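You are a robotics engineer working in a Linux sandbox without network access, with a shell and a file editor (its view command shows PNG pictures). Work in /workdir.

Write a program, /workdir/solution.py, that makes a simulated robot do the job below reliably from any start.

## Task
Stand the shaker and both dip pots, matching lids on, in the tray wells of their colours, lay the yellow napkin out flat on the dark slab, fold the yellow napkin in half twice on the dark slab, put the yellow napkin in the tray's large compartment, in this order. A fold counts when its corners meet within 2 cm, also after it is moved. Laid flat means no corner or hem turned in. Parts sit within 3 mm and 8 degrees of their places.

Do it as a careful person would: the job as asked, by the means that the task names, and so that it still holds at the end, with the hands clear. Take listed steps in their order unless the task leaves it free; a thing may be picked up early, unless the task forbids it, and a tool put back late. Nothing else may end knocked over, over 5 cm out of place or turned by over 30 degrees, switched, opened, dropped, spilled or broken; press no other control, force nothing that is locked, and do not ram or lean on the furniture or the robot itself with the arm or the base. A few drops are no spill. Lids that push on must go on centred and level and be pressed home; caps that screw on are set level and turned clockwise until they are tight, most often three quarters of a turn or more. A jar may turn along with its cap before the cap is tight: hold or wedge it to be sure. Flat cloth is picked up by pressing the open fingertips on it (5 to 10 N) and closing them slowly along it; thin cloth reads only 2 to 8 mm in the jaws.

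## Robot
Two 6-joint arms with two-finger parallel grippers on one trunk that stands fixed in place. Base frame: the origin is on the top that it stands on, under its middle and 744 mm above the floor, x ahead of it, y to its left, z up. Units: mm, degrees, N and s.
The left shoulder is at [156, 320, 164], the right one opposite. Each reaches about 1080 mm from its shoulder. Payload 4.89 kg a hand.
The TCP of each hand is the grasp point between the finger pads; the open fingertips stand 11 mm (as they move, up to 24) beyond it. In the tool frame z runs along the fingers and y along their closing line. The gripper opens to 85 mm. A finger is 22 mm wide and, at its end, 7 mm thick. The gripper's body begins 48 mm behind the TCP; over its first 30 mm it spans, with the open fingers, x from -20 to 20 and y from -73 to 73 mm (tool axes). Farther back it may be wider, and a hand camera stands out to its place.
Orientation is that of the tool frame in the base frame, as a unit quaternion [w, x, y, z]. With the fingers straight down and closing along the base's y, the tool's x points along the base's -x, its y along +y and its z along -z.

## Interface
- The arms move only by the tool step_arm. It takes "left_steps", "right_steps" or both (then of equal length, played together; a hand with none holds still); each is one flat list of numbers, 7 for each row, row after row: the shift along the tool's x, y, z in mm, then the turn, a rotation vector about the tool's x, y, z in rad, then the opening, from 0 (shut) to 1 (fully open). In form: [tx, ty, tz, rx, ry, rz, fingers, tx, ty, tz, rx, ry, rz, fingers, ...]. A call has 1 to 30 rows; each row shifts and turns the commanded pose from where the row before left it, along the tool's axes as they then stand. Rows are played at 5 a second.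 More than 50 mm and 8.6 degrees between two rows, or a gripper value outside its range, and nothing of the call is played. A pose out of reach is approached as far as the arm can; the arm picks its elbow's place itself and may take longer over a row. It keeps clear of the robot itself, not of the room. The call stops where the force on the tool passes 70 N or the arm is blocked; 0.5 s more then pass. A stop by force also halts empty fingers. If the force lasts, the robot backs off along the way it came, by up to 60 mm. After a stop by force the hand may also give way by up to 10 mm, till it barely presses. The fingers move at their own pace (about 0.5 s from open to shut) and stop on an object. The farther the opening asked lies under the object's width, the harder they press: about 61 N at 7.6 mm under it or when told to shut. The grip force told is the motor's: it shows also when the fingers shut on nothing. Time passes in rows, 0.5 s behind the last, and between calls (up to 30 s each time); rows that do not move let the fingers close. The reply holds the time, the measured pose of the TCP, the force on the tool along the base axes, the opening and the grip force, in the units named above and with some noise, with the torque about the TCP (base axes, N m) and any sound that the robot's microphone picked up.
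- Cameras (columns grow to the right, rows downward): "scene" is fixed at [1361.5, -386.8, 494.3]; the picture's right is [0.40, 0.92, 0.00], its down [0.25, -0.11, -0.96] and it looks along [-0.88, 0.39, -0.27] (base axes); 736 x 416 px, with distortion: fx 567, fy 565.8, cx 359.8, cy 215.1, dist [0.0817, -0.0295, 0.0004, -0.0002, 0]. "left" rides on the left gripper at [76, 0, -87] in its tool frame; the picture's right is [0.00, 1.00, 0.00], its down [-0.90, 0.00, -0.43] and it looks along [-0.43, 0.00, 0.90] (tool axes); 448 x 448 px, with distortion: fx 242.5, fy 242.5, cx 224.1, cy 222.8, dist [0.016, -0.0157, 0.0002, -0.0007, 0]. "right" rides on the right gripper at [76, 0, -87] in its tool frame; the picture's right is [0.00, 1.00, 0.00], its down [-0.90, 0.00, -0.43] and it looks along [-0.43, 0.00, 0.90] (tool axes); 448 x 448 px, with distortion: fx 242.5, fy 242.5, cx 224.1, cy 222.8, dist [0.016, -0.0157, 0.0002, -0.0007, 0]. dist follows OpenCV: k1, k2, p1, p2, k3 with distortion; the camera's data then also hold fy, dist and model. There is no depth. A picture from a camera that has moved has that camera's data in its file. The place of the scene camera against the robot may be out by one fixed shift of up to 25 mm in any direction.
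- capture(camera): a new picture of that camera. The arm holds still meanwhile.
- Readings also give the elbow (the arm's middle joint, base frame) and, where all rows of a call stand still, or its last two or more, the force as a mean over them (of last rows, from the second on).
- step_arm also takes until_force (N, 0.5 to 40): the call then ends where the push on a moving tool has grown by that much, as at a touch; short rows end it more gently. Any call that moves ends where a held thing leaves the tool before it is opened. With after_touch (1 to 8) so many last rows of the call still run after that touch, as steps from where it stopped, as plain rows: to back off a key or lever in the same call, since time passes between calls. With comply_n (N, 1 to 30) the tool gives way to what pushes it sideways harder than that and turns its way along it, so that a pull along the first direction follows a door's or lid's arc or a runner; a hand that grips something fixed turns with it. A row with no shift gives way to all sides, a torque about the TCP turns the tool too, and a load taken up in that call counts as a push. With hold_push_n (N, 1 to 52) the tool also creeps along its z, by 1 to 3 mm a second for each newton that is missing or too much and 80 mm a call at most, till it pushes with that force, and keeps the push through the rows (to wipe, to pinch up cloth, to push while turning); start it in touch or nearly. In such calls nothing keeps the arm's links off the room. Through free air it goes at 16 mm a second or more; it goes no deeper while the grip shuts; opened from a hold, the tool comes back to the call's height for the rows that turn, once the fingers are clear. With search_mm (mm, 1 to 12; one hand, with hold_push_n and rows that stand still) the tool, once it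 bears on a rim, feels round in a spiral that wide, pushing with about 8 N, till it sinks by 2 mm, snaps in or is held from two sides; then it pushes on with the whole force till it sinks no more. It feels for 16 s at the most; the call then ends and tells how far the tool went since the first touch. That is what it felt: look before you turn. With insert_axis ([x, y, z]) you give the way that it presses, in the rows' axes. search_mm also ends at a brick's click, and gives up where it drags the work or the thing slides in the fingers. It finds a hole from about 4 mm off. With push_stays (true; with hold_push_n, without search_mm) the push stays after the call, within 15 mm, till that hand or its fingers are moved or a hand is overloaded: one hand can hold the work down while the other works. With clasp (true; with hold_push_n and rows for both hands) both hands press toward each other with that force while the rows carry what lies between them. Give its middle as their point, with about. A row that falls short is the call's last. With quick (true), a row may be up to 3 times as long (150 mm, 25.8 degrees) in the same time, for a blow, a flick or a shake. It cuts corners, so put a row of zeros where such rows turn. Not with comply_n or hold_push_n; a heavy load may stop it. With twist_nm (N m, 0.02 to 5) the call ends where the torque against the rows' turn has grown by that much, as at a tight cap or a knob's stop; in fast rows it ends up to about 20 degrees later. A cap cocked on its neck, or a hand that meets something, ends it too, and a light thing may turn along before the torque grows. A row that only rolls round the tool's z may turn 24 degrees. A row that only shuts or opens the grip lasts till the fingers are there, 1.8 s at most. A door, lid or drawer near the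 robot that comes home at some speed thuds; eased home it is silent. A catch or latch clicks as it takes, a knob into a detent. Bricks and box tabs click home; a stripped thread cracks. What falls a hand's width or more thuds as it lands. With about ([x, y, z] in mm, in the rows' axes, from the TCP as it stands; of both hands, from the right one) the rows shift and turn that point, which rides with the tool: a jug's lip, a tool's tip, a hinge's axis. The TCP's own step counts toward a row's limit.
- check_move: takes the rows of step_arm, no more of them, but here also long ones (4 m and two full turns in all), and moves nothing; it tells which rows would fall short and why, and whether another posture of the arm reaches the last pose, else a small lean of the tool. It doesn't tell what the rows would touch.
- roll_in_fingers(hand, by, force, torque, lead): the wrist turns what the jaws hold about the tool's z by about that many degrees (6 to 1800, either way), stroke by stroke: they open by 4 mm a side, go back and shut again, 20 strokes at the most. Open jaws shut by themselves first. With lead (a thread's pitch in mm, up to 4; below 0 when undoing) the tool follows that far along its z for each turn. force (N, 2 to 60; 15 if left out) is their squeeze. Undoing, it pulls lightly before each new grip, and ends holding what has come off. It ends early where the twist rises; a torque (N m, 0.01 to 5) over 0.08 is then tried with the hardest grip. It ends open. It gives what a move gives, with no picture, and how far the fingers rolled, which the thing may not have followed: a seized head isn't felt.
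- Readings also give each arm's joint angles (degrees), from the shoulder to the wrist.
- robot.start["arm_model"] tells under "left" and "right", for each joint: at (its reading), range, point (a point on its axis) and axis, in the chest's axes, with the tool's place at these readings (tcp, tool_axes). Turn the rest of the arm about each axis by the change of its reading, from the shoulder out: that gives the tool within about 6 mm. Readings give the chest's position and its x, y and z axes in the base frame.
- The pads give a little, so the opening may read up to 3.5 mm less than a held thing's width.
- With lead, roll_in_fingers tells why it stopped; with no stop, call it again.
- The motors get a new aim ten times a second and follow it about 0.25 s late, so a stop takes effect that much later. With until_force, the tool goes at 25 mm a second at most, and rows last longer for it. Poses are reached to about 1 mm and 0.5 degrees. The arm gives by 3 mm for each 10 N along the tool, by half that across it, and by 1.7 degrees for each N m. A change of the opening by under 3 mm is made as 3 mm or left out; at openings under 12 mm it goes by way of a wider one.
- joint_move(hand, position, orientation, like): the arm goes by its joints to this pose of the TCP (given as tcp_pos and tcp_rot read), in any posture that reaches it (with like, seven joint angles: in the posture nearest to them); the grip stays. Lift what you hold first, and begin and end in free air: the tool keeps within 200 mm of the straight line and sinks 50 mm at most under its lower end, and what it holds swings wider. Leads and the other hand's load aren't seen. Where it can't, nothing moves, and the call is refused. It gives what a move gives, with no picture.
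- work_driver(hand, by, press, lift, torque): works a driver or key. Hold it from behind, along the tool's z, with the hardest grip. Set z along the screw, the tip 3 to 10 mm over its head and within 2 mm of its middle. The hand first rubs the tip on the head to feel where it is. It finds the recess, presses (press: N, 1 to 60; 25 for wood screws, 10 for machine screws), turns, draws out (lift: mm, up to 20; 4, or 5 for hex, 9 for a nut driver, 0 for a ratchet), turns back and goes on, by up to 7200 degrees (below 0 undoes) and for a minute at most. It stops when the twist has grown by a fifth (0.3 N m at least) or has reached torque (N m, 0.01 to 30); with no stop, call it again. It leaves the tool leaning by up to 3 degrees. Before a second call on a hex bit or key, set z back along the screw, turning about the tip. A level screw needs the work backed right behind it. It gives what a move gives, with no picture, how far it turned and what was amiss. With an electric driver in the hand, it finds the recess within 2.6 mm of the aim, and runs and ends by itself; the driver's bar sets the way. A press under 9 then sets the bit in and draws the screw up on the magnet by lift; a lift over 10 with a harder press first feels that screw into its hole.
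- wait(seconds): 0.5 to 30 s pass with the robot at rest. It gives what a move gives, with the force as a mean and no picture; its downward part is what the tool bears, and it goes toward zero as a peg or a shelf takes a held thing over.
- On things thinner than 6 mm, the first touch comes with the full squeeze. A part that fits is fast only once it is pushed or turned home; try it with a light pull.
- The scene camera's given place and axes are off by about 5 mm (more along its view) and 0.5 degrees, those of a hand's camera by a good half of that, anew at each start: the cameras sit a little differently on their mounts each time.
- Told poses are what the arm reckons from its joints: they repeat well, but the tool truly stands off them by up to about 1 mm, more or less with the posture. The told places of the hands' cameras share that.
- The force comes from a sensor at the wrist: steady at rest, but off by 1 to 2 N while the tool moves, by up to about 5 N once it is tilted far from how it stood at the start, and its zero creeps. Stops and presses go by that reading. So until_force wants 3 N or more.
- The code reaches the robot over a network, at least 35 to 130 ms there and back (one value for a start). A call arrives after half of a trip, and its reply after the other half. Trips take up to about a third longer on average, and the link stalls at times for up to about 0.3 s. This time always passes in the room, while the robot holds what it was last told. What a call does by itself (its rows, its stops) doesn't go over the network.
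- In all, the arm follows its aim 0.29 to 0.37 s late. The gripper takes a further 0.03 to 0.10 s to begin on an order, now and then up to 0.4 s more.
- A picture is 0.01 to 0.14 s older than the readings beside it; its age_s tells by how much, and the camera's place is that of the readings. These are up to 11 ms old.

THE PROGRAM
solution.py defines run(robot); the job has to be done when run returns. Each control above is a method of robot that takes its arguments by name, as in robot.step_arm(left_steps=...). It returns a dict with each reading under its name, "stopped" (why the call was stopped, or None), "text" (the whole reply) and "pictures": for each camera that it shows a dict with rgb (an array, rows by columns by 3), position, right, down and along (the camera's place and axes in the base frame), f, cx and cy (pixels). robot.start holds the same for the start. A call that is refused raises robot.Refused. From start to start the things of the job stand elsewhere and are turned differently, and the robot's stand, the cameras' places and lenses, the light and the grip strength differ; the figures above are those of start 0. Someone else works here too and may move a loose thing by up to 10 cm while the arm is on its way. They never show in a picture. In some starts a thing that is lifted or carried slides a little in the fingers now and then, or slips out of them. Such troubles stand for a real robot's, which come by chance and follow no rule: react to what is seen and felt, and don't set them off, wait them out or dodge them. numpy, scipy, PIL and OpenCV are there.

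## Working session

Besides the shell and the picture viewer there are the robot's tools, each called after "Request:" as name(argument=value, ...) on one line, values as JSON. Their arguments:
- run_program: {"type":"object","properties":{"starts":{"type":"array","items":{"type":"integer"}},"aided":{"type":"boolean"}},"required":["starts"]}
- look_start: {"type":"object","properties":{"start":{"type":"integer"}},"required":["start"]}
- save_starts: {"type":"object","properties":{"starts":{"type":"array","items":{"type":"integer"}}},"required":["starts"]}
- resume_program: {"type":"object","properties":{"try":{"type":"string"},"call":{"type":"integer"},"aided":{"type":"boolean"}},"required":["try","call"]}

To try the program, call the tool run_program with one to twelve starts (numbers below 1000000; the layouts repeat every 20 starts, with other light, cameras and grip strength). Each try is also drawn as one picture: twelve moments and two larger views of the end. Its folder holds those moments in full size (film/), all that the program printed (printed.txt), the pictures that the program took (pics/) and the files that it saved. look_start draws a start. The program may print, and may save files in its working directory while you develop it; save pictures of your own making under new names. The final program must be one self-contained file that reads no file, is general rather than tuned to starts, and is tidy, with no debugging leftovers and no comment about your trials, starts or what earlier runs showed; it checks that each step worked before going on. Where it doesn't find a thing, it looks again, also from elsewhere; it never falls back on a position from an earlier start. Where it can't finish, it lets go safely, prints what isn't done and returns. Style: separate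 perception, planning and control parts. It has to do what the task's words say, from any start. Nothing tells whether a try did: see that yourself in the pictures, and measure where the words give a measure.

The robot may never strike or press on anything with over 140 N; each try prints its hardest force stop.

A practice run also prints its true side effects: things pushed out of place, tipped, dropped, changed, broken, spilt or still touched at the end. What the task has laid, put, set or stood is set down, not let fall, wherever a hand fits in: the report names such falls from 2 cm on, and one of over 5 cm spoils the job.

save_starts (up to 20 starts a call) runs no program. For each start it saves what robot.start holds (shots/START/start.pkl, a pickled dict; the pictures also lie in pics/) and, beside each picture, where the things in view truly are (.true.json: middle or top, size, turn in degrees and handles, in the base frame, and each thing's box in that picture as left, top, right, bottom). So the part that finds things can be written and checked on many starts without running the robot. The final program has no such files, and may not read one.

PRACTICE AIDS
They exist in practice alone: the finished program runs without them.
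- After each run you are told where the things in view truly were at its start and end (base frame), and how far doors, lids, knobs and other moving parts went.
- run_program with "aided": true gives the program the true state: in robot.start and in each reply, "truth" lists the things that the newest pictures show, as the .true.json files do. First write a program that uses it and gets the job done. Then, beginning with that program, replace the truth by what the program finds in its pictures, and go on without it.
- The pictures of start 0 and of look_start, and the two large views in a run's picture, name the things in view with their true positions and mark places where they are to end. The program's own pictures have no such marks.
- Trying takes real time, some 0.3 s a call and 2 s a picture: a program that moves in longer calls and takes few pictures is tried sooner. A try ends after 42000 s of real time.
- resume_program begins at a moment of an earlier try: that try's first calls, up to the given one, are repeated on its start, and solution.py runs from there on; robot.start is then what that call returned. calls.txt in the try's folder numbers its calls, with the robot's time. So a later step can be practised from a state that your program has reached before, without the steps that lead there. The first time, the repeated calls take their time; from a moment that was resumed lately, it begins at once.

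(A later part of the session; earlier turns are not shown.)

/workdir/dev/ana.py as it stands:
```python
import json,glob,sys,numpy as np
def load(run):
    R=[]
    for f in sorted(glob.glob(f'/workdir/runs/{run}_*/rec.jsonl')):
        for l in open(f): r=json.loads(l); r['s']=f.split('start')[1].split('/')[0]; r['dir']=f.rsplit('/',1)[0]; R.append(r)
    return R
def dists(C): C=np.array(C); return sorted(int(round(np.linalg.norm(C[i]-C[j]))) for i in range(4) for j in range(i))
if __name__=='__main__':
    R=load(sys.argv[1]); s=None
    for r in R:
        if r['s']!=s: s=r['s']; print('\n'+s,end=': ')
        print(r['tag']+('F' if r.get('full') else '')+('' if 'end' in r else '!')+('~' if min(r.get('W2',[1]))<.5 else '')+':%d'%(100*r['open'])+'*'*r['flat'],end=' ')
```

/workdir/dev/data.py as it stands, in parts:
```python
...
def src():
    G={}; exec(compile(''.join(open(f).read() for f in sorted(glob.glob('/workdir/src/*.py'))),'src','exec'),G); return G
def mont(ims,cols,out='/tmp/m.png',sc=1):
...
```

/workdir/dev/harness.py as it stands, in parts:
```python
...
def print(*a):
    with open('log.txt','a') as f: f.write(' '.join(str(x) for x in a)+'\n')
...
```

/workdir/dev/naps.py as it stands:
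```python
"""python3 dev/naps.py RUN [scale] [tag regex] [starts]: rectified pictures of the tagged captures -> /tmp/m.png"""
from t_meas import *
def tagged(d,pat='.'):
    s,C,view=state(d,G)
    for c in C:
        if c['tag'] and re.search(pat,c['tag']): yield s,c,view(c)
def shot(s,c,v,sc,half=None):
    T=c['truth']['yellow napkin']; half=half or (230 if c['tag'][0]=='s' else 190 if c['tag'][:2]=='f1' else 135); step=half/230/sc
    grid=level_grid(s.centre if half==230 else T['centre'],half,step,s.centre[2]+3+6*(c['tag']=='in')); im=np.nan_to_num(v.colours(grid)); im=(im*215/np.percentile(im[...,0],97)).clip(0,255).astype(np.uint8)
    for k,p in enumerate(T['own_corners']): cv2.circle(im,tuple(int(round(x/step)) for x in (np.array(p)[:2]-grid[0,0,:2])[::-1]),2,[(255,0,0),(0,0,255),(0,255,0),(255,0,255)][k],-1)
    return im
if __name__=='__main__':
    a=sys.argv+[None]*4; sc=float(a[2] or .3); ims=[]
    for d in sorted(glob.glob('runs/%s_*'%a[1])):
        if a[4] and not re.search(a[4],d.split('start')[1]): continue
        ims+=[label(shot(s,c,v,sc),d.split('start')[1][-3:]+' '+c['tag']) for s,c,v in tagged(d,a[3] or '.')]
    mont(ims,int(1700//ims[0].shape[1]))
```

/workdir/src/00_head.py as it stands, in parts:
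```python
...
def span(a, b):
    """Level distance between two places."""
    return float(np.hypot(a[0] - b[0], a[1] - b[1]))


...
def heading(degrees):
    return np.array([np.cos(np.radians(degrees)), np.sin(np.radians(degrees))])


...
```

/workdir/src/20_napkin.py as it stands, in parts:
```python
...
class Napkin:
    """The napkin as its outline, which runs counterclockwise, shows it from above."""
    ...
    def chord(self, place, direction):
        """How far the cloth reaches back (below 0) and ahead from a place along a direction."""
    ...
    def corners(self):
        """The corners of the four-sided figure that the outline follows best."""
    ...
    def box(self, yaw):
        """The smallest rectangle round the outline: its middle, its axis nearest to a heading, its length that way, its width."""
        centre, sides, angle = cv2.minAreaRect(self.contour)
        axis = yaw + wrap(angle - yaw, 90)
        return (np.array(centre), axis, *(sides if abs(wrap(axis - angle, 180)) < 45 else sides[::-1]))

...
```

```bash
cd /workdir && cat src/45_drape.py
```

```text
# ======================================================================================
# Planning: cloth
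# ======================================================================================

# Two hands stand `half` to either side of the middle; 0 means one hand. The fingers close along the forward
# heading, `yaw`. The middle is where they meet; open, they stand `ahead` of it. `hang` is the length of cloth
# that hangs under them once it is lifted. A hand with a forward `lean` scoops the cloth up at the table's edge;
# one without comes down on it from above.
Grasp = namedtuple("Grasp", "middle yaw half opening hang ahead lean", defaults=(0, 0))
Lay = namedtuple("Lay", "end yaw centre cost")  # where the grasp's middle and the cloth's end up; 0 is the best cost
Hold = namedtuple("Hold", "side turn tilt")  # one hand's side (1 is left), and its orientation against the heading


class Sheet(namedtuple("Sheet", "centre yaw length width folds crease skew", defaults=(0, 0, 0))):
    """The cloth as a rectangle.

    `yaw` points to the side that is to be scooped up next. The last crease lies on that side's left (1) or right (-1).
    The loose corners of the far side lie by `skew` farther to the left.
    """

    @classmethod
    def of(cls, napkin, yaw, side, folds=0, crease=0):
        """The sheet between a napkin's tips. The near side may droop, so the cloth's known `side` has a say."""
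        yaw, (far, near) = napkin.ends(yaw)
        length = (side / max(folds, 1) + (near - far)[:, 0].mean()) / 2
        centre = (far[:, 0].mean() + length / 2) * heading(yaw) + near[:, 1].mean() * heading(yaw + 90)
        return cls(centre, yaw, length, np.ptp(near[:, 1]), folds, crease, (far - near)[:, 1] @ (1 + crease, 1 - crease) / 2)

    @property
    def overhang(self):
        """How far the near side is to stick out over the table's edge; the fewer its layers, the sooner it droops."""
        return (24.0, 27.0, 28.0)[self.folds]

    def place(self, back, left):
        """The place so far behind the near side's middle, and to its left."""
        return self.centre + (self.length / 2 - back) * heading(self.yaw) + left * heading(self.yaw + 90)


class Move(namedtuple("Move", "grasp lay leans holds worth", defaults=(None, -np.inf))):
    """One move of the cloth. Its stances are rows of x, y, z, yaw, half, forward lean and opening (0 while holding)."""

    LEANS = ((0, 35), (0, 20), (0, 0))  # the choice of forward leans at the two ends of the laying, the best first
    RELEASE, AWAY = 30, (22, 26)  # the opening that lets go, and the step forward and up that follows
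    PACE = 12

    def over_grasp(self, ahead, up, opening=0.0, lean=0.0, spread=0.0):
        middle, yaw, half = self.grasp[:3]
        return [*middle + at_height(ahead * heading(yaw), up), yaw, half and half + spread, lean, opening]

    def over_end(self, ahead, up, opening=0.0, lean=0.0):
        yaw = self.grasp.yaw + wrap(self.lay.yaw - self.grasp.yaw)
        return [*self.lay.end + at_height(ahead * heading(yaw), up), yaw, max(self.grasp.half - 1.5, 0), lean, opening]

    def beyond_brink(self, out, up, opening):
        """The stance with the lower fingertip so far out from the table's edge."""
        lean = self.grasp.lean
        return self.over_grasp(np.sign(lean) * (out - opening / 2 * heading(lean)[0]), up, opening, lean)

    def reaching(self):
        _, _, _, opening, _, ahead, lean = self.grasp
        hover = self.over_grasp(ahead + lean / 2, TRAVEL_HEIGHT + 20, opening, spread=15)
        if lean:
            under = 17 - opening * abs(heading(lean)[1])
            return [hover, *(self.beyond_brink(*place, opening) for place in ((50, 30), (45, under), (8, under)))]
        return [hover, self.over_grasp(ahead, 45, opening), self.over_grasp(ahead, 5, opening)]

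    def taking(self):
        if self.grasp.lean:
            return [self.beyond_brink(8, 2, self.grasp.opening), self.beyond_brink(2, 4, 9)]
        return [self.over_grasp(0, 5, spread=-1.5), self.over_grasp(0, 25, spread=-1.5)]

    def leaving(self):
        (ahead, up), lean = self.AWAY, self.leans[1]
        return [self.over_end(0, 8, self.RELEASE, lean), self.over_end(ahead, 8 + up, self.RELEASE, lean)]

    def patting(self):
        return []

    def rising(self):
        return [self.over_end(20, TRAVEL_HEIGHT + 20, self.RELEASE)]

    def stances(self):
        begin, end, way = self.phases()
        return np.array([*begin, *way[1:-1], *end])

    def phases(self):
        """The stances of the move's beginning, of its end, and of the way from one to the other."""
        yield [*self.reaching(), *self.taking()]
        yield [*self.laying(), *self.leaving(), *self.patting(), *self.rising()]
        yield [self.taking()[-1], *self.carrying(), self.laying()[0]]

    def cloth_room(self, site):
        return np.inf

    @staticmethod
    def poses(stances, hold):
        """A hand's poses at stances, whose heights are those of the lowest corner of a fingertip."""
        stances = np.asarray(stances)
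        rots = Rotation.from_euler("ZY", stances[:, [3, 5]], degrees=True).as_matrix() @ tool_rot(hold.turn, hold.tilt)
        aside = hold.side * stances[:, 4] - 8 * np.sign(hold.turn * hold.tilt)
        raised = 11 * abs(rots[:, 2, 0]) + (7 + stances[:, 6] / 2) * abs(rots[:, 2, 1])
        tips = stances[:, :3] + np.c_[(aside * heading(stances[:, 3] + 90)).T, raised]
        return Pose(tips - tip_reach(stances[:, 6:]) * rots[..., 2], rots)

    def stations(self, stances):
        """Stances as stations for `Arms.glide`."""
        ways = [map(Pose, *self.poses(stances, hold)) for hold in self.holds.values()]
        return [{hand: (pose, stance[6]) if stance[6] else pose for hand, pose in zip(self.holds, poses)}
                for stance, *poses in zip(stances, *ways)]


class Drape(Move):
    """The cloth is lifted till it hangs, and laid down again in a forward sweep.

    It is lifted by LIFT before it travels, and arrives with its end CRUISE above the table. That end brushes the
    table for the length BRUSH while the hands sink by DIP, and is drawn on by DRAG while the rest is laid.
    """

    LIFT, CRUISE, BRUSH, DIP, DRAG = 180, 40, 110, 24, 25

    def carrying(self):
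        hang, inward = self.grasp.hang, -np.sign(self.grasp.ahead + self.grasp.lean)
        lifted = self.over_grasp(inward * min(self.LIFT, hang) / 2, self.LIFT, spread=-1.5)
        return np.linspace(lifted, np.add(self.laying()[0], [0, 0, self.CRUISE - 20, 0, 0, 0, 0]), 9)

    def laying(self):
        hang, (early, late) = self.grasp.hang, self.leans
        run = hang - self.DIP + self.DRAG + self.BRUSH
        return [self.over_end(-run - 10, hang + 20, lean=early), self.over_end(-run, hang + 2, lean=early),
                *np.linspace(self.over_end(self.BRUSH - run, hang - self.DIP, lean=early), self.over_end(-25, 23, lean=late), 3),
                self.over_end(0, 8, lean=late)]

    def cloth_room(self, site):
        """The room that the hanging cloth leaves to things on its way."""
        things = joined(TRUNK, site.obstacles(), None if isinstance(self, Stow) else site.tray_rims())
        stances = np.array([*self.carrying()[2:], *self.laying()])
        width = max(self.grasp.half + 22, 85) * np.c_[heading(stances[:, 3] + 90).T, np.zeros(len(stances))]
        drop = np.minimum(stances[:, 2:3] - self.lay.end[2], self.grasp.hang) * UP
        strips = [(stances[:, :3] + t * width, stances[:, :3] + t * width - drop, 6) for t in np.linspace(-1, 1, 9)]
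        return gap(capsules(strips), things).min()


class Spread(Drape):
    LIFT, CRUISE, BRUSH, DIP, DRAG = 80, 60, 60, 30, 0
    LEANS, AWAY, PACE = ((0, -25), (0, 0), (20, 0), (-20, -20)), (30, 2), 20


class Flatten(Spread):
    LEANS, AWAY = ((0, 30), (0, 15), (0, 0), (-20, -10)), (36, 8)


class Trail(Spread):
    LIFT, CRUISE, DRAG = 400, 90, 50


class Stow(Drape):
    LIFT, CRUISE, BRUSH, DIP, DRAG = 230, 100, 50, 24, 10
    LEANS, AWAY = ((0, 35), (0, 20), (20, 20), (0, 0)), (30, 22)
    PEEL = 0.95  # how far the hand moves over the cloth for each mm that it rises

    def carrying(self):
        """It is peeled off the table, so that the raised part stands upright and can't sag to either side of the hand."""
        inward = -np.sign(self.grasp.lean) * self.PEEL
        return [*(self.over_grasp(inward * up, up) for up in (25, self.grasp.hang)), *super().carrying()]


class Turnover(Move):
    """One end of the cloth is turned over onto the other, like a page."""

    LEANS, AWAY = ((0, 40), (0, 25), (0, 10), (-10, 0), (-20, -10)), (36, 8)
    RISE, ROUNDNESS = 0.82, 1.45  # the arc's height, as a share of the page's length; 1 is a triangle and 2 an ellipse

    def over_end(self, ahead, up, opening=0.0, lean=0.0):
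        """The flatter the hands end, the farther on the hem comes to lie."""
        return super().over_end(ahead + 0.13 * (self.leans[1] - 21), up, opening, lean)

    def carrying(self):
        angles = np.linspace(0, 180, 13)[1:-1]
        back, up = heading(angles) / np.linalg.norm(heading(angles), self.ROUNDNESS, axis=0)
        start, end = np.array([self.over_grasp(0, 8), self.over_end(0, 8)])
        arc = (start + end + back[:, None] * (start - end)) / 2
        arc[:, 2] += self.RISE * self.grasp.hang * up
        arc[:, 5] = np.interp(angles, (0, 60, 120, 180), (self.grasp.lean, self.leans[0], *self.leans))
        return arc

    def laying(self):
        return [self.over_end(0, 8, lean=self.leans[1])]

    def patting(self):
        """The way down onto the hem, which the fingers have bent up, and back."""
        return [self.over_end(12, up, 14) for up in (35, 5, 25)]


class Slide(Move):
    """The fingertips rest on the cloth and draw it over the table."""

    LEANS, PACE = ((0, 0),), 6

    def taking(self):
        return self.reaching()[-1:]

    def carrying(self):
        start, end = np.array(self.taking() + self.laying())
        swing, way = end[3] - start[3], np.linspace(start, end, 7)
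        for stance, share in zip(way, np.linspace(0, 1, 7)):
            chord = share * np.sinc(share * swing / 360) / np.sinc(swing / 360) * (end - start)[:3]
            stance[:3] = start[:3] + turn(UP, (share - 1) * swing / 2) @ chord
        return way

    def laying(self):
        return [self.over_end(0, 5, self.grasp.opening)]

    def leaving(self):
        return []

    def rising(self):
        return [self.over_end(0, up, self.grasp.opening) for up in (15, 45, TRAVEL_HEIGHT + 20)]


class ClothPlanner:
    """Chooses where the napkin is gripped and laid, and with which hands in which postures."""

    ENOUGH = 16.0
    HEM_DEPTH, TIP_OPENING = 36.5, 38.0
    SCOOP_LEANS = (55, 40, 30)
    LONE_INSET, LONE_COST = 60.0, 35.0
    HEM_INSET, FOLD_INSETS, TIP_INSET, CORNER_INSET = 22.0, (20.0, 14.0), 60.0, 46.0

    def __init__(self, planner):
        self.planner, self.site = planner, planner.site

    def trailing(self, napkin, side, way):
        """The move that pinches up the top layer near the tip that lies some way, so that the napkin falls open."""
        ways = {way: 0.1 * abs(wrap(way - 90)) for way in range(0, 360, 45)}
        hang = np.sqrt(2) * side - self.TIP_INSET
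        for place, yaw in napkin.tips(way, self.TIP_INSET):
            grasps = [Grasp(self.site.ground(place), yaw + off, 0, self.TIP_OPENING, hang) for off in (0, 180)]
            trail = self._choose(Trail, grasps, self._lays(side, 0, side / 2, ways, self._near(45)))
            if trail:
                return trail
        return None

    def spreading(self, napkin, side):
        """The move that pinches the napkin up along a stretch of hem that ends in a corner.

        It is laid down so that the other hem from that corner faces the table's front edge.
        """
        edges = [edge for edge in napkin.edges(50) if 0.4 * side < span(edge.start, edge.end) < 1.08 * side and edge.square.any()]
        for edge in sorted(edges, key=lambda edge: -span(edge.start, edge.end) - 200 * edge.square.sum()):
            along = unit(edge.end - edge.start)
            insets = [np.interp(span(edge.start, edge.end), (200, 280), (32 if square else 13, 48)) for square in edge.square]
            ends = edge.start + insets[0] * along, edge.end - insets[1] * along
            grasp = self._edge_grasp(np.mean(ends, axis=0), bearing(along) - 90, span(*ends) / 2, self.HEM_DEPTH, side)
            ways = {way + off: 0.25 * abs(off) for way in np.array([90, -90])[edge.square] for off in range(-40, 41, 10)}
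            spread = self._choose(Spread, [grasp], self._lays(side, side / 2, side / 2 - self.HEM_DEPTH, ways, self._near(45)))
            if spread:
                return spread
        return None

    def flattening(self, sheet):
        """The move that scoops the napkin up by both corners of a hem and lays it out, if it can with the same face up."""
        middle, side = self._on_brink(sheet.centre, sheet.yaw), sheet.length
        ways = {way + off: 0.3 * abs(off) + 0.05 * abs(way - 180) for way in (0, 90, 180, 270) for off in (0, 5, -5)}
        lays = self._lays(side, side, side / 2 - sheet.overhang, ways, self._near(12))
        return first(self._choose(Flatten, self._scoops(middle, face, sheet.width / 2 - self.HEM_INSET, side - sheet.overhang), lays)
                     for face in (1, -1))

    def folding(self, sheet):
        """The move that turns the side that sticks out over onto the opposite one. At a pinch, one hand folds it again."""
        ahead, options = at_height(heading(sheet.yaw), 0), []
        both, one = (sheet.width / 2 - self.FOLD_INSETS[sheet.folds], 0, 0), (0, sheet.crease * (self.LONE_INSET - sheet.width / 2), self.LONE_COST)
        for half, aside, cost in (both, one) if sheet.folds else (both,):
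            hinge = self.site.ground(sheet.place(sheet.length / 2, aside))
            middle, centre = self._on_brink(hinge, sheet.yaw), self.site.ground(sheet.place(0.75 * sheet.length, 0))
            end = 2 * hinge - middle + sheet.skew * np.cross(UP, ahead)
            options += [(grasp, Lay(end, 2 * sheet.yaw - grasp.yaw, centre, cost)) for grasp in self._scoops(middle, -1, half, span(middle, hinge))]
        return self._choose_among(Turnover, options)

    def stowing(self, sheet):
        """The move that takes the folded napkin by its four hems and lays it in the tray.

        It is held nearer to the loose corners than to the crease, which is stiffer, so that neither side flops over.
        """
        (centre, yaw, _), hang = self.site.tray.compartment, sheet.length - sheet.overhang
        aside = sheet.crease * (self.CORNER_INSET - sheet.width / 2)
        middle = self._on_brink(sheet.place(0, aside), sheet.yaw)
        return self._choose_among(Stow, [
            (grasp, Lay(centre + turn(UP, way) @ [hang - sheet.length / 2, face * aside, 0], way, centre, 30 - 30 * face))
            for face in (1, -1) for grasp in self._scoops(middle, face, 0, hang) for way in yaw + np.arange(0, 360, 90)])

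    def part_at_brink(self, napkin, side):
        """The sheet behind the stretch of cloth that lies across the table's front edge; its width may be 0."""
        yaw = self.site.slab.yaw
        place = self._on_brink(napkin.centre, yaw)[:2] + 3 * heading(yaw)
        right, left = napkin.chord(place, heading(yaw + 90))
        return Sheet(place + (left + right) / 2 * heading(yaw + 90), yaw, side, left - right)

    def sticks_out(self, sheet):
        """Whether a sheet's side sticks out over the table's front edge as far as a scoop needs."""
        slab = self.site.slab
        ends = np.array([sheet.place(sheet.overhang, share * sheet.width) for share in (-0.4, 0.4)])
        return abs((ends - slab.centre[:2]) @ heading(slab.yaw) - self.site.brink).max() < 13

    def sliding(self, sheets, then):
        """The move that slides the cloth till the side of one of some sheets sticks out. `then` plans the move to follow."""
        return self._choose_among(Slide, [option for sheet in sheets for option in self._slides(sheet, then)])

    def drawing(self, napkin, goal):
        """The move by which one hand draws the napkin, as it lies, till its middle is on a place."""
        way = goal[:2] - napkin.centre
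        place = self.site.ground(napkin.centre + max(napkin.chord(napkin.centre, unit(way))[1] - 55, 0) * unit(way))
        grasp = Grasp(place, bearing(way) + 90, 0, 64, 0)
        return self._choose(Slide, [grasp], [Lay(place + at_height(way, 0), grasp.yaw, self.site.ground(goal), 0)])

    def _slides(self, sheet, then):
        """The (grasp, lay) pairs that bring a sheet to the table's edge. While it turns, it should trail behind its crease."""
        slab, grasp, ample = self.site.slab, self._press(sheet), sheet._replace(length=sheet.length + 10 * (sheet.folds == 1))
        swing = wrap(slab.yaw - sheet.yaw)
        offset = turn(UP, swing) @ at_height(grasp.middle[:2] - sheet.centre, 0)
        drawn = (grasp.middle - offset - slab.centre) @ slab.axes()[:, 1] + sheet.crease * sheet.length * abs(swing) / 180
        for aside in (-140, -100, -75, -50, -25, 0, 25, 50, 75, 100, 140):
            goal = self._at_brink(sheet, drawn + aside)
            following = abs(swing) < 135 and abs(drawn + aside) + sheet.width / 2 < slab.half and then(self._at_brink(ample, drawn + aside))
            if following:
                centre, pushed = at_height(goal.centre, self.site.level), max(-sheet.crease * aside, 0)
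                yield grasp, Lay(centre + offset, grasp.yaw + swing, centre, 0.15 * abs(aside) + 0.3 * pushed - following.worth)

    def _press(self, sheet):
        """Where fingertips rest to slide a sheet: behind its hem, or on its crease, where the layers can't shift."""
        back, crease = sheet.overhang + 22, sheet.crease * (sheet.width / 2 - 8 - 6 * sheet.folds)
        place, yaw, half, opening = ((sheet.place(back, 0), 0, sheet.width / 2 - 30, 10),
                                     (sheet.place(sheet.length / 2, crease), 90 * sheet.crease, sheet.length / 2 - back, 10),
                                     (sheet.place(back + 26, crease), 0, 0, 64))[sheet.folds]
        return Grasp(self.site.ground(place), sheet.yaw + yaw, half, opening, 0)

    def _at_brink(self, sheet, left):
        """A sheet as it lies with its side sticking out, so far to the left of the slab's middle."""
        slab = self.site.slab
        centre = slab.centre + slab.axes() @ [self.site.brink + sheet.overhang - sheet.length / 2, left, 0]
        return sheet._replace(centre=centre[:2], yaw=slab.yaw)

    def _scoops(self, middle, face, half, hang):
        """Grasps at the table's front edge, heading outward (face 1) or inward (-1)."""
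        return [Grasp(middle, self.site.slab.yaw + 90 - 90 * face, half, FULL_OPENING, hang, lean=face * lean) for lean in self.SCOOP_LEANS]

    def _on_brink(self, place, yaw):
        """Where the line from a place along a heading crosses the table's front edge."""
        slab = self.site.slab
        way = (self.site.brink - (place[:2] - slab.centre[:2]) @ heading(slab.yaw)) / heading(yaw - slab.yaw)[0]
        return at_height(place[:2] + way * heading(yaw), self.site.level)

    def _edge_grasp(self, place, yaw, half, depth, length):
        """One finger pins the cloth at a depth from its edge, and the other pushes the edge up to it."""
        opening = depth + 8
        return Grasp(self.site.ground(place - depth * heading(yaw)), yaw, half, opening, length - depth, ahead=opening / 2)

    @staticmethod
    def _near(best):
        """Places round one that lies so far ahead of the slab's middle, with their costs."""
        return {(best + ahead, left): 0.12 * np.hypot(ahead, left) for ahead in (0, 12, 24) for left in (0, 28, -28, 40, -40)}

    def _lays(self, depth, width, lead, ways, places):
        """Lays that leave a cloth of this size on the slab, its middle `lead` behind the hands.

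        `ways` and `places` hold headings and places in the slab's frame, with their costs.
        """
        slab, lays = self.site.slab, []
        corners = np.array(list(itertools.product((-depth / 2, depth / 2), (-width / 2, width / 2), [0])))
        for way, place in itertools.product(ways, places):
            centre, axes = slab.centre + slab.axes() @ at_height(place, 0), turn(UP, slab.yaw + way)
            if slab.beyond(centre + corners @ axes.T).max() < -4:
                lays.append(Lay(centre + lead * axes[:, 0], slab.yaw + way, centre, ways[way] + places[place]))
        return lays

    def _choose(self, kind, grasps, lays):
        return self._choose_among(kind, itertools.product(grasps, lays))

    def _choose_among(self, kind, options):
        """The best move of a kind with one of some (grasp, lay) pairs; None if there is none."""
        moves = [(lay.cost + 0.04 * abs(wrap(lay.yaw - grasp.yaw)) + 6 * rank - 1.5 * abs(grasp.lean), kind(grasp, lay, leans))
                 for (grasp, lay), (rank, leans) in itertools.product(options, enumerate(kind.LEANS))]
        best, most = None, -np.inf
        for cost, move in sorted(moves, key=lambda option: option[0]):
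            if most > self.ENOUGH - cost - 6:
                break
            for hands in (HANDS, HANDS[::-1]) if move.grasp.half else zip(HANDS):
                worths = np.inf
                for phase in move.phases():
                    worths = np.minimum(worths, self._worths(hands, tuple(map(tuple, np.round(phase, 1)))) - cost)
                    if worths.max() <= most:
                        break
                if worths.max() > most and move.cloth_room(self.site) > 0:
                    choice, most = np.unravel_index(worths.argmax(), worths.shape), worths.max()
                    best = move._replace(holds={hand: self._holds(hands, hand)[index] for hand, index in zip(hands, choice)}, worth=most)
        return best

    @staticmethod
    def _holds(hands, hand):
        """The holds that one of some hands, listed from left to right, can choose from."""
        return [Hold(len(hands) - 1 - 2 * hands.index(hand), *way) for way in itertools.product((90, -90), (0, 15, -15, 30, -30))]

    @functools.lru_cache(maxsize=9999)
    def _worths(self, hands, stances):
        """How well hands get through stances, with an axis for each hand's holds; minus infinity where they don't."""
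        openings, rooms, links, costs = np.array(stances)[:, 6], [], [], []
        for hand in hands:
            holds = self._holds(hands, hand)
            postures = arm_joints(hand, stack([Move.poses(stances, hold) for hold in holds]))
            room = self.planner.room(hand, postures, openings, things=joined(self.site.obstacles(), self.site.tray_rims())).min(-1)
            room[(abs(np.diff(postures, axis=1)) > 100).any((1, 2))] = 0
            if len(hands) == 1 and room.max() > 1:
                room[room > 1] = np.minimum(room[room > 1], self.planner.room_from_resting(hand, postures[room > 1]))
            rooms.append(room)
            links.append([arm_shape(hand, row, openings)[1] if free > 1 else None for row, free in zip(postures, room)])
            costs.append([(hold.tilt / 10) ** 2 for hold in holds])
        room = functools.reduce(np.minimum.outer, rooms)
        for a, b in np.argwhere(room > 1) if len(hands) == 2 else ():
            room[a, b] = min(room[a, b], mutual_room(links[0][a], links[1][b]).min(), stand_room(links[1][b], links[0][a]).min())
        return np.where(room > 1, np.minimum(room, self.ENOUGH), -np.inf) - functools.reduce(np.add.outer, np.array(costs))
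```

```bash
cd /workdir && ls runs | grep '^039' && cat dev/w.py dev/e45.py dev/e46.py dev/drop.py && cat dev/an3.py
```

```text
039_start2400
039_start2421
039_start2442
039_start2463
039_start2486
039_start2507
039_start2528
039_start2549
039_start2574
039_start2595
039_start2616
039_start2637
import json
MOCK='MOCK' in os.environ
def record(**k):
    with open('rec.jsonl','a') as f: f.write(json.dumps(k,default=lambda a:np.round(a,1).tolist())+'\n')
def corners(robot):
    if MOCK: return np.array(robot.truth['dark slab']['top'])+[[160,-160,0],[160,160,0],[-160,160,0],[-160,-160,0.]]
    return np.array(robot.truth['yellow napkin']['own_corners'],float)
class Stop(Exception): pass
class LabDraping(Draping):
    def run(s,d,done):
        s.move=d; s.rec.update(kind=type(d).__name__,grasp=d.grasp._asdict(),lay=d.lay._asdict(),leans=d.leans,holds=d.holds,pinches=[],W=[]); r=Draping.run(s,d,done); s.rec['held']=r; return r
    def state(s): a=s.arms; return [(h[0],a.opening[h],a.width(h),a.squeeze(h)) for h in s.move.holds]
    def snap(s,name):
        a=s.arms
        for c in list(s.move.holds)[:1+(name=='r')]: a.picture(c); print('tag',a.robot.npic,'w%s%s'%(name,TAG(s.rec)))
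        s.rec['C'+name]=corners(a.robot); s.rec['P'+name]=[a.pose(h).pos+23.7*a.pose(h).rot[:,2] for h in s.move.holds]; s.rec['F'+name]=[a.force(h) for h in s.move.holds]
    def pinch(s,g,hands,press): Draping.pinch(s,g,hands,press); s.rec['pinches'].append(s.state())
    def scoop(s,m): r=Draping.scoop(s,m); s.rec['pinches'].append(s.state()); s.snap('r'); return r
    def follow(s,st,step,**k): Draping.follow(s,st,step,**k); s.rec['W'].append(s.state())
    def carry(s,m):
        r=Draping.carry(s,m)
        if r and m.grasp.lean: s.snap('d')
        return r
    def slide(s,m): r=Draping.slide(s,m); s.snap('d'); return r
def TAG(rec): return 'sh' if rec.get('kind')=='Flatten' else 'st' if rec.get('kind')=='Trail' else 's' if rec.get('kind')=='Spread' else ('sl','sm','a','b')[rec['stage']] if rec.get('kind')=='Slide' else ('s','f1','f2','in')[rec['stage']]
class LabFolding(Folding):
    LOOKS=11
    def __init__(s,eyes,D=LabDraping):
        Folding.__init__(s,eyes); s.r=eyes.arms.robot; s.draping=D(eyes.arms); s.draping.rec={'stage':0}; s.var={}; s.n=0
    def inspect(s):
        rec=s.draping.rec; tag=TAG(rec); was=s.stage
        if MOCK and s.n: s.eyes.see_napkin=lambda *a:s.fake(tag); s.eyes.check_tray=lambda:0
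        nap=Folding.inspect(s); s.n+=1; note(s.r,tag,nap); t=s.r.truth['yellow napkin']
        record(**dict(rec,tag=tag,C1=corners(s.r),Q=nap.corners(),box=nap.box(s.site.slab.yaw),area=nap.area,open=t['lies_open'],top=t['top_z']-s.site.level,pic=s.r.npic,t=s.r.last['time'],var=s.var,side=s.side,slab=s.site.slab,brink=s.site.brink,comp=s.site.tray.compartment,creases=s.creases,outline=nap.outline[::2]),judged=s.stage)
        s.after(was,s.stage,nap); s.draping.rec={'stage':s.stage,'C0':corners(s.r)}; return nap
    def fake(s,tag):
        l,w={'s':(160,140),'sh':(160,160),'sl':(160,140),'sm':(160,160),'f1':(80,160),'a':(160,80),'st':(100,120)}.get(tag,(80,80)); P=np.array([[l,-w],[l,w],[-l,w],[-l,-w],[l,-w]])@turn(UP,s.site.slab.yaw)[:2,:2].T+s.place[:2]
        return Napkin(np.vstack([np.linspace(a,b,int(span(a,b)),endpoint=False) for a,b in zip(P,P[1:])]))
    def after(s,was,st,nap):
        if s.n>s.LOOKS: raise Stop
        if st==s.var.get('reset') and not hasattr(s,'did'): s.did=1; s.stage=0
def prepare(robot,rigid=False):
    if MOCK:
        T=robot.truth; sl=T['dark slab']; S=np.array(sl['top'],float); site=Site(); site.level=S[2]; site.slab=Square(S,sl['yaw']+90,210); n=site.slab.axes()[:,1]; site.wall=(n,n@S+636); site.brink=233.
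        tr=T['bamboo tasting tray']; sc=tr['size'][1]/322; A=turn(UP,tr['yaw']); site.tray=tray_from_wells(*[at_height(tr['centre'],S[2])+A@[k*74.5,114.4,0]*sc for k in(-1,1)],-90); site.bare=99.*~site.on_tray(site.grid()); return Eyes(Arms(robot,Planner(site)))
    eyes=start_eyes(robot)
    if rigid: print('left',Setting(eyes).run()); report_rigid(robot)
    else: eyes.THINGS=(); eyes.take_stock()
    return eyes
class D45(LabDraping):
    def secure(s,hands):
        Draping.secure(s,hands)
        if isinstance(s.move,(Stow,Flatten)): s.snap('h')
class F45(LabFolding):
    LOOKS=20
def main(robot):
    eyes=prepare(robot,True); F=F45(eyes,D45)
    try: print('left',F.run())
    except Stop: pass
class F46(LabFolding):
    LOOKS=11
    def after(s,was,st,nap):
        if s.n>s.LOOKS or st>=3 or was==2 and st<2: raise Stop
def main(robot):
    k=startno()//20%12; eyes=prepare(robot)
    if not MOCK: del eyes.THINGS; eyes.take_stock()
    F=F46(eyes); ClothPlanner.LONE_COST=-60; ClothPlanner.LONE_INSET=F.var['li']=(50,72)[k%2]
    try: print('left',F.run())
    except Stop: pass
    if not MOCK: print('left',Dropping(eyes).run()); report_rigid(robot)
NM={('grey','shaker'):'pepper shaker',('red','pot'):'salsa pot',('green','pot'):'guacamole pot',('red','lid'):'salsa pot lid',('green','lid'):'guacamole pot lid'}
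class Dropping(Setting):
    TRIES=2; ON_TRAY=.75; HIGH=0
    def __init__(s,eyes):
        Setting.__init__(s,eyes); s.dropped=set(); s.rng=np.random.default_rng(startno()); move=s.arms.move; stock=eyes.take_stock; s.way=None
        def mv(*st,**k):
            way,s.way=s.way,None
            if way is None: return move(*st,**k)
            h=next(iter(st[0])); on=[i for i,p in enumerate(way) if s.site.on_tray(p.pos)]; i=s.rng.choice(on if on and s.rng.random()<s.ON_TRAY else range(1,len(way)))
            p=shifted(between(way[i-1],way[i],s.rng.random()),s.HIGH*UP); move(*st[:i-1],{h:p},{h:(shifted(p,.7*(way[i].pos-way[i-1].pos)),s.arms.width(h)+8)},**k); raise Trouble('let fall')
        def st():
            stock(); T=s.arms.robot.truth
            for k in s.dropped-set(s.site.seated):
                t=T[NM[k]]; f=s.site.things.get(k); c=s.site.tray.compartment
                print('DROP',*k,'cap',s.arms.robot.npic,'tilt',t['tilt'],'z',round(t['centre'][2]-s.site.level-SHAPES[k[1]].height*s.site.tray.scale/2),'at',np.round((t['centre']-c.centre)@c.axes())[:2],'found',f and round(span(f.foot,t['centre']),1))
        s.arms.move=mv; eyes.take_stock=st
    def take(s,hand,thing,way):
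        t=Setting.take(s,hand,thing,way)
        if t.key not in s.dropped: s.dropped.add(t.key); s.way=way
        return t
from ana import *
import itertools
V=len(sys.argv)>2
for s,G in itertools.groupby(load(sys.argv[1]),lambda r:r['s']):
    G=list(G)
    def one(r):
        D=dists(r['C1']); P=r.get('pinches',[])
        grip='' if len(P)<=1 and not(V and r['tag'] in sys.argv[2]) else '('+';'.join(','.join('%g>%g/%d'%tuple(x[1:]) for x in p) for p in P)+')'
        lost='~' if r.get('held') and r['W'] and min(x[2] for x in r['W'][-1])<1 else ''
        return r['tag']+'!'*(not r.get('held'))+lost+grip+' '+str({'s':'%d%%'%(100*r['open'])+('/%d'%D[0] if r['open']>.85 else ''),'f1':D[:2],'a':D[:2]}.get('s' if r['tag'][0]=='s' else r['tag'],D[-1])).replace(' ','')+'=%d'%r['judged']
    print(s,*G[0]['var'].values(),':',' | '.join(map(one,G[1:])),'t%d'%G[-1]['t'])
```

```bash
cd /workdir/dev && python3 an3.py 039; cat ana.py naps2.py harness.py
```

```text
2400 50 : s 66%=0 | sl 66%=0 | sh 96%/317=1 | sm 97%/318=1 | f1 [13,17]=2 | a [10,12]=2 | f2 20=3 t526
2421 72 : s 63%=0 | sl 64%=0 | sh 97%/315=1 | sm 96%/314=1 | f1 [10,10]=2 | a [10,10]=2 | f2 13=3 t486
2442 50 : s 68%=0 | sl 67%=0 | sh 95%/310=1 | sm 94%/308=1 | f1 [9,10]=2 | a [6,10]=2 | f2 15=3 t464
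2463 72 : s 66%=0 | sl 69%=0 | sh 96%/316=1 | sm 97%/317=1 | f1 [3,11]=2 | a [4,11]=2 | f2 9=3 t460
2486 50 : s 68%=0 | sl 68%=0 | sh 97%/315=1 | sm 97%/320=1 | f1 [4,9]=2 | a [7,9]=2 | f2 15=3 t463
2507 72 : s 69%=0 | sl 68%=0 | sh 98%/317=1 | sm 97%/317=1 | f1 [3,4]=2 | a [3,12]=2 | f2 9=3 t449
2528 50 : sl 43%=0 | s 66%=0 | sl 65%=0 | sh 95%/292=0 | sl 95%/306=0 | sh 99%/318=0 | sl 95%/303=0 | sh 99%/319=0 | sl 95%/301=0 | sh 98%/308=0 | sl 96%/306=0 t626
2549 72 : s 64%=0 | sl 64%=0 | sh 94%/312=0 | sl 95%/310=0 | sh 94%/313=1 | sm 94%/316=1 | f1 [4,8]=2 | a [2,10]=2 | f2 16=3 t534
2574 50 : s 68%=0 | sl 68%=0 | sh 97%/311=1 | sm 95%/314=1 | f1 [10,12]=2 | a [11,11]=2 | f2 19=3 t436
2595 72 : s 68%=0 | sl 66%=0 | sh 97%/314=1 | sm 97%/319=1 | f1 [5,8]=2 | a [4,11]=2 | f2 19=3 t458
2616 50 : s 66%=0 | sl 67%=0 | sh 96%/316=1 | sm 97%/315=1 | f1 [5,11]=2 | a [6,12]=2 | f2 9=3 t532
2637 72 : s 67%=0 | sl 66%=0 | sh 95%/289=0 | sl 96%/318=0 | sh 97%/310=1 | sm 97%/316=1 | f1 [6,11]=2 | a [5,13]=2 | f2 7=3 t554
import json,glob,sys,numpy as np
def load(run):
    R=[]
    for f in sorted(glob.glob(f'/workdir/runs/{run}_*/rec.jsonl')):
        for l in open(f): r=json.loads(l); r['s']=f.split('start')[1].split('/')[0]; r['dir']=f.rsplit('/',1)[0]; R.append(r)
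    return R
def dists(C): C=np.array(C); return sorted(int(round(np.linalg.norm(C[i]-C[j]))) for i in range(4) for j in range(i))
if __name__=='__main__':
    R=load(sys.argv[1]); s=None
    for r in R:
        if r['s']!=s: s=r['s']; print('\n'+s,end=': ')
        print(r['tag']+('F' if r.get('full') else '')+('' if 'end' in r else '!')+('~' if min(r.get('W2',[1]))<.5 else '')+':%d'%(100*r['open'])+'*'*r['flat'],end=' ')
"""python3 dev/naps2.py RUN scale tagregex a:b [startregex]"""
import itertools
from naps import *
a=sys.argv+[None]; sc=float(a[2]); ims=[]; lo,hi=map(int,a[4].split(':'))
for d in sorted(glob.glob('runs/%s_*'%a[1])):
    if a[5] and not re.search(a[5],d.split('start')[1]): continue
    ims+=[label(shot(s,c,v,sc),d.split('start')[1][-3:]+' '+c['tag']+' %d'%(100*c['truth']['yellow napkin']['lies_open'])) for s,c,v in itertools.islice(tagged(d,a[3]),lo,hi)]
mont(ims,int(1700//ims[0].shape[1]))

# ---------------- dev harness ----------------
import os, pickle, time, traceback, builtins
def print(*a):
    with open('log.txt','a') as f: f.write(' '.join(str(x) for x in a)+'\n')
def startno(): return int(os.getcwd().split('start')[-1].split('_')[0]) if 'start' in os.getcwd() else 0
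def runno(): return int(os.path.basename(os.getcwd()).split('_')[0])
def things(r):
    t=r.get('truth') or []
    return {x['name']:x for x in (t if isinstance(t,list) else t['things'])}
class Proxy:
    def __init__(s,r):
        s._r=r; s.start=r.start; s.Refused=r.Refused; s.n=0; s.truth=things(r.start); s.npic=0; s.last=r.start
    def __getattr__(s,name):
        f=getattr(s._r,name)
        def call(**kw):
            r=f(**kw); s.n+=1
            if name=='check_move':
                if 'every row' not in r['text']: print('   check',r['text'][:200])
                return r
            s.truth.update(things(r)); s.fresh=things(r)
            if name=='capture':
                s.npic+=1
                pickle.dump({'pic':r['pictures'][kw['camera']],'truth':things(r),'cam':kw['camera'],'read':{k:v for k,v in s.last.items() if k not in('pictures','truth','text')}},open('cap%03d.pk'%s.npic,'wb'))
                print('  #%d cap%03d %s'%(s.n,s.npic,kw['camera']))
            else:
                s.last=r
                hs=[h for h in HANDS if h+'_steps' in kw] or HANDS
                print('  #%d t%.1f'%(s.n,r['time']),name[:4],*['%s %s F%s w%.1f g%.0f'%(h[0].upper(),r[h+'_tcp_pos'],r[h+'_ft_force'],r[h+'_width'],r[h+'_grip_force']) for h in hs],(r['stopped'] or '')[:110], r.get('sound') or '')
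            return r
        return call
def save(n,im): cv2.imwrite(n+'.png',im[...,::-1])
def run(robot):
    t0=time.time()
    try: main(Proxy(robot))
    except Exception:
        print(traceback.format_exc()); builtins.print('EXC',traceback.format_exc()[-300:])
    print('real',round(time.time()-t0))
def report_rigid(robot):
    T=robot.truth
    if 'bamboo tasting tray' not in T: return
    tr=T['bamboo tasting tray']; sc=tr['size'][1]/322; A=turn(UP,tr['yaw']); z=tr['foot_top_z'][0]
    print('RIGID',*['%.1f/z%d/t%d'%(span(T[n]['centre'],T[n[:-4]]['centre'] if 'lid' in n else tr['centre']+A@[k*74.5,114.4,0]*sc),T[n]['foot_top_z'][0]-z,T[n]['tilt']) for n,k in(('pepper shaker',0),('salsa pot',-1),('guacamole pot',1),('salsa pot lid',-1),('guacamole pot lid',1)) if n in T])
def start_eyes(robot):
    eyes=Eyes(Arms(robot,Planner(Site()))); eyes.find_bearings(); pickle.dump((tuple(eyes.site.slab),eyes.mounts,eyes.whites),open('eyes.pk','wb')); return eyes
def nap_truth(robot):
    t=robot.truth['yellow napkin']; C=np.array(t['own_corners']); D=sorted(int(np.linalg.norm(C[i]-C[j])) for i in range(4) for j in range(i))
    return t,C,D
def note(robot,tag,nap):
    t,C,D=nap_truth(robot); Q=nap.corners(); print('tag',robot.npic,tag)
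    print('>',tag,'open',t['lies_open'],'top',round(t['top_z']-C[:,2].min()),'D',[d for d in D if d<100] or D[:4],'vis',[int(span(a,b)) for a,b in zip(Q,np.roll(Q,1,0))],[int(-nap.depth(q)) for q in Q],round(nap.area**.5))
    return t,C,D
```

```bash
cd /workdir && python3 dev/naps2.py 039 1.0 'sh' 0:4 '2528|2549|2637' 2>&1 | tail -3; cat dev/naps.py; cat > dev/t_flat2.py <<'E'
import sys; sys.path.insert(0,'/workdir/dev')
from ana import *
exec(''.join(open('/workdir/src/'+f).read() for f in ('00_head.py','10_view.py','15_things.py','20_napkin.py')))
def flaws(self):
    corners, (centre, yaw, *sides) = self.corners(), self.box(0)
    chords = np.array([[np.ptp(self.chord(centre + aside * heading(way + 90), heading(way))) for aside in np.linspace(-1, 1, 5) * (width / 2 - 28)] for way, width in zip((yaw + 90, yaw), sides)])
    return np.round((np.ptp(chords, axis=1).max() / 15, np.ptp(chords.mean(1)) / 10, -min(map(self.depth, corners)) / 11.5, abs(span(*corners[::2]) - span(*corners[1::2])) / 25, (1.007 - self.area / cv2.contourArea(corners.astype(np.float32))) / 0.01),2),chords.round().astype(int).tolist()
if __name__=='__main__':
  for run in sys.argv[1:]:
    for r in load(run):
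        if r['tag']=='sh' and r['judged']==0: print(run,r['s'],r['open'],r['top'],dists(r['C1']),*flaws(Napkin(np.array(r['outline']))))
E
python3 dev/t_flat2.py 039
```

```text
"""python3 dev/naps.py RUN [scale] [tag regex] [starts]: rectified pictures of the tagged captures -> /tmp/m.png"""
from t_meas import *
def tagged(d,pat='.'):
    s,C,view=state(d,G)
    for c in C:
        if c['tag'] and re.search(pat,c['tag']): yield s,c,view(c)
def shot(s,c,v,sc,half=None):
    T=c['truth']['yellow napkin']; half=half or (230 if c['tag'][0]=='s' else 190 if c['tag'][:2]=='f1' else 135); step=half/230/sc
    grid=level_grid(s.centre if half==230 else T['centre'],half,step,s.centre[2]+3+6*(c['tag']=='in')); im=np.nan_to_num(v.colours(grid)); im=(im*215/np.percentile(im[...,0],97)).clip(0,255).astype(np.uint8)
    for k,p in enumerate(T['own_corners']): cv2.circle(im,tuple(int(round(x/step)) for x in (np.array(p)[:2]-grid[0,0,:2])[::-1]),2,[(255,0,0),(0,0,255),(0,255,0),(255,0,255)][k],-1)
    return im
if __name__=='__main__':
    a=sys.argv+[None]*4; sc=float(a[2] or .3); ims=[]
    for d in sorted(glob.glob('runs/%s_*'%a[1])):
        if a[4] and not re.search(a[4],d.split('start')[1]): continue
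        ims+=[label(shot(s,c,v,sc),d.split('start')[1][-3:]+' '+c['tag']) for s,c,v in tagged(d,a[3] or '.')]
    mont(ims,int(1700//ims[0].shape[1]))
039 2528 0.95 16.671757333005633 [292, 317, 324, 324, 433, 455] [1.06 0.14 1.12 1.07 0.04] [[319, 314, 316, 312, 318], [324, 318, 314, 308, 308]]
039 2528 0.99 6.671757333005634 [318, 323, 324, 328, 456, 458] [ 7.93  1.99  0.64  0.21 -0.31] [[321, 316, 317, 314, 322], [206, 318, 320, 322, 325]]
039 2528 0.99 5.671757333005634 [319, 323, 325, 328, 456, 459] [ 6.79  1.7   0.62  0.22 -0.31] [[320, 317, 318, 314, 322], [224, 318, 319, 321, 325]]
039 2528 0.98 11.671757333005633 [308, 325, 325, 329, 454, 456] [21.63  6.03  0.72  0.37 -0.06] [[316, 316, 317, 315, 323], [0, 317, 321, 322, 324]]
039 2549 0.94 9.08242146531555 [312, 312, 315, 323, 446, 446] [0.54 0.22 1.12 0.23 0.63] [[315, 317, 315, 312, 316], [310, 311, 309, 314, 317]]
039 2637 0.95 16.235185974360398 [289, 311, 324, 325, 431, 451] [1.4  0.22 1.11 0.93 0.29] [[324, 317, 317, 307, 303], [316, 312, 318, 317, 316]]
```

View /tmp/m.png

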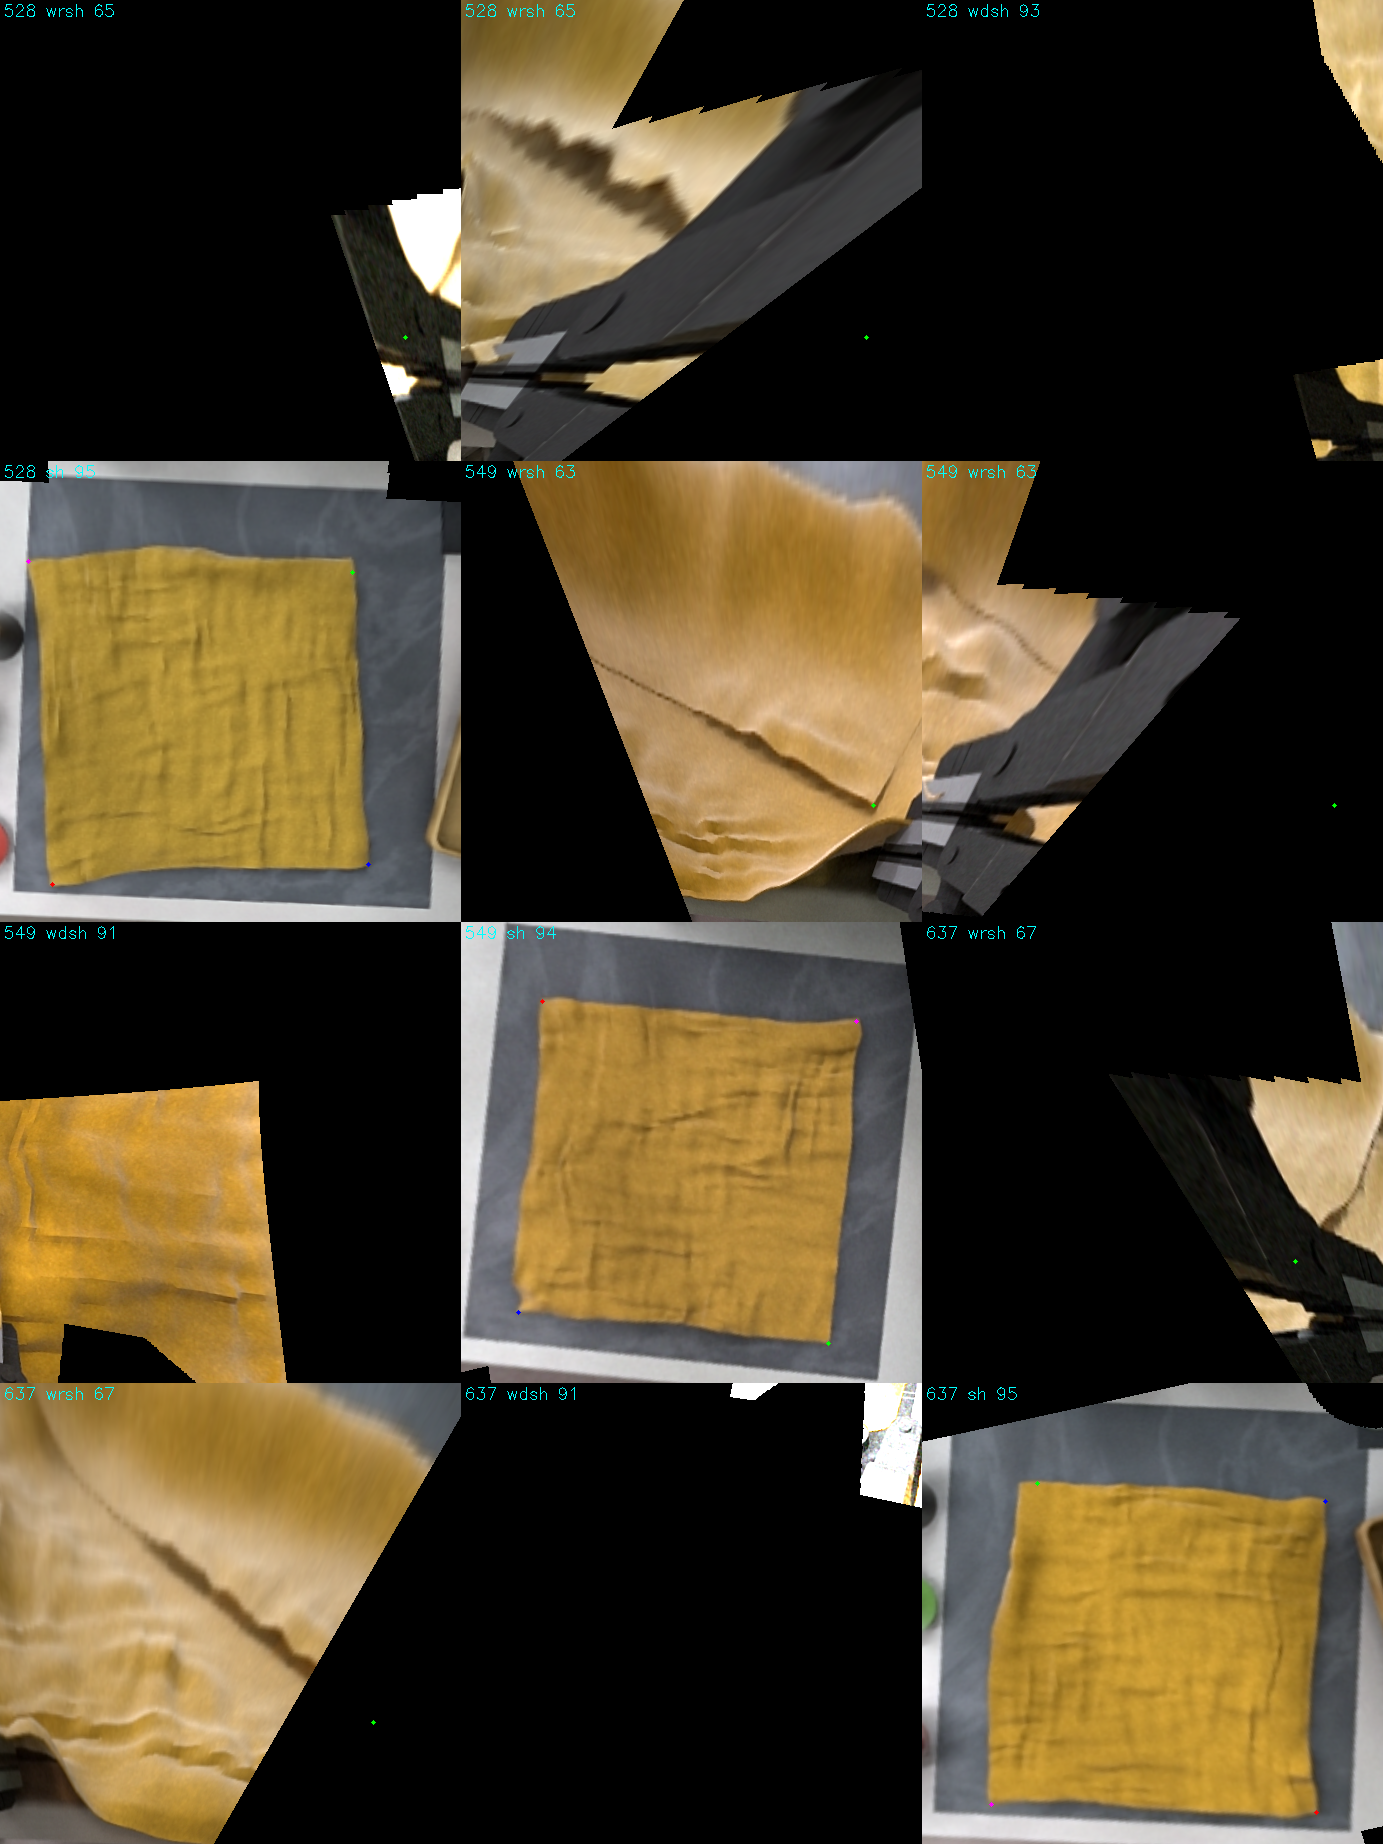

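```bash
cd /workdir && python3 dev/naps2.py 039 0.9 '^sh' 0:4 '2528' 2>&1 | tail -3
```

```text
(no output)
```

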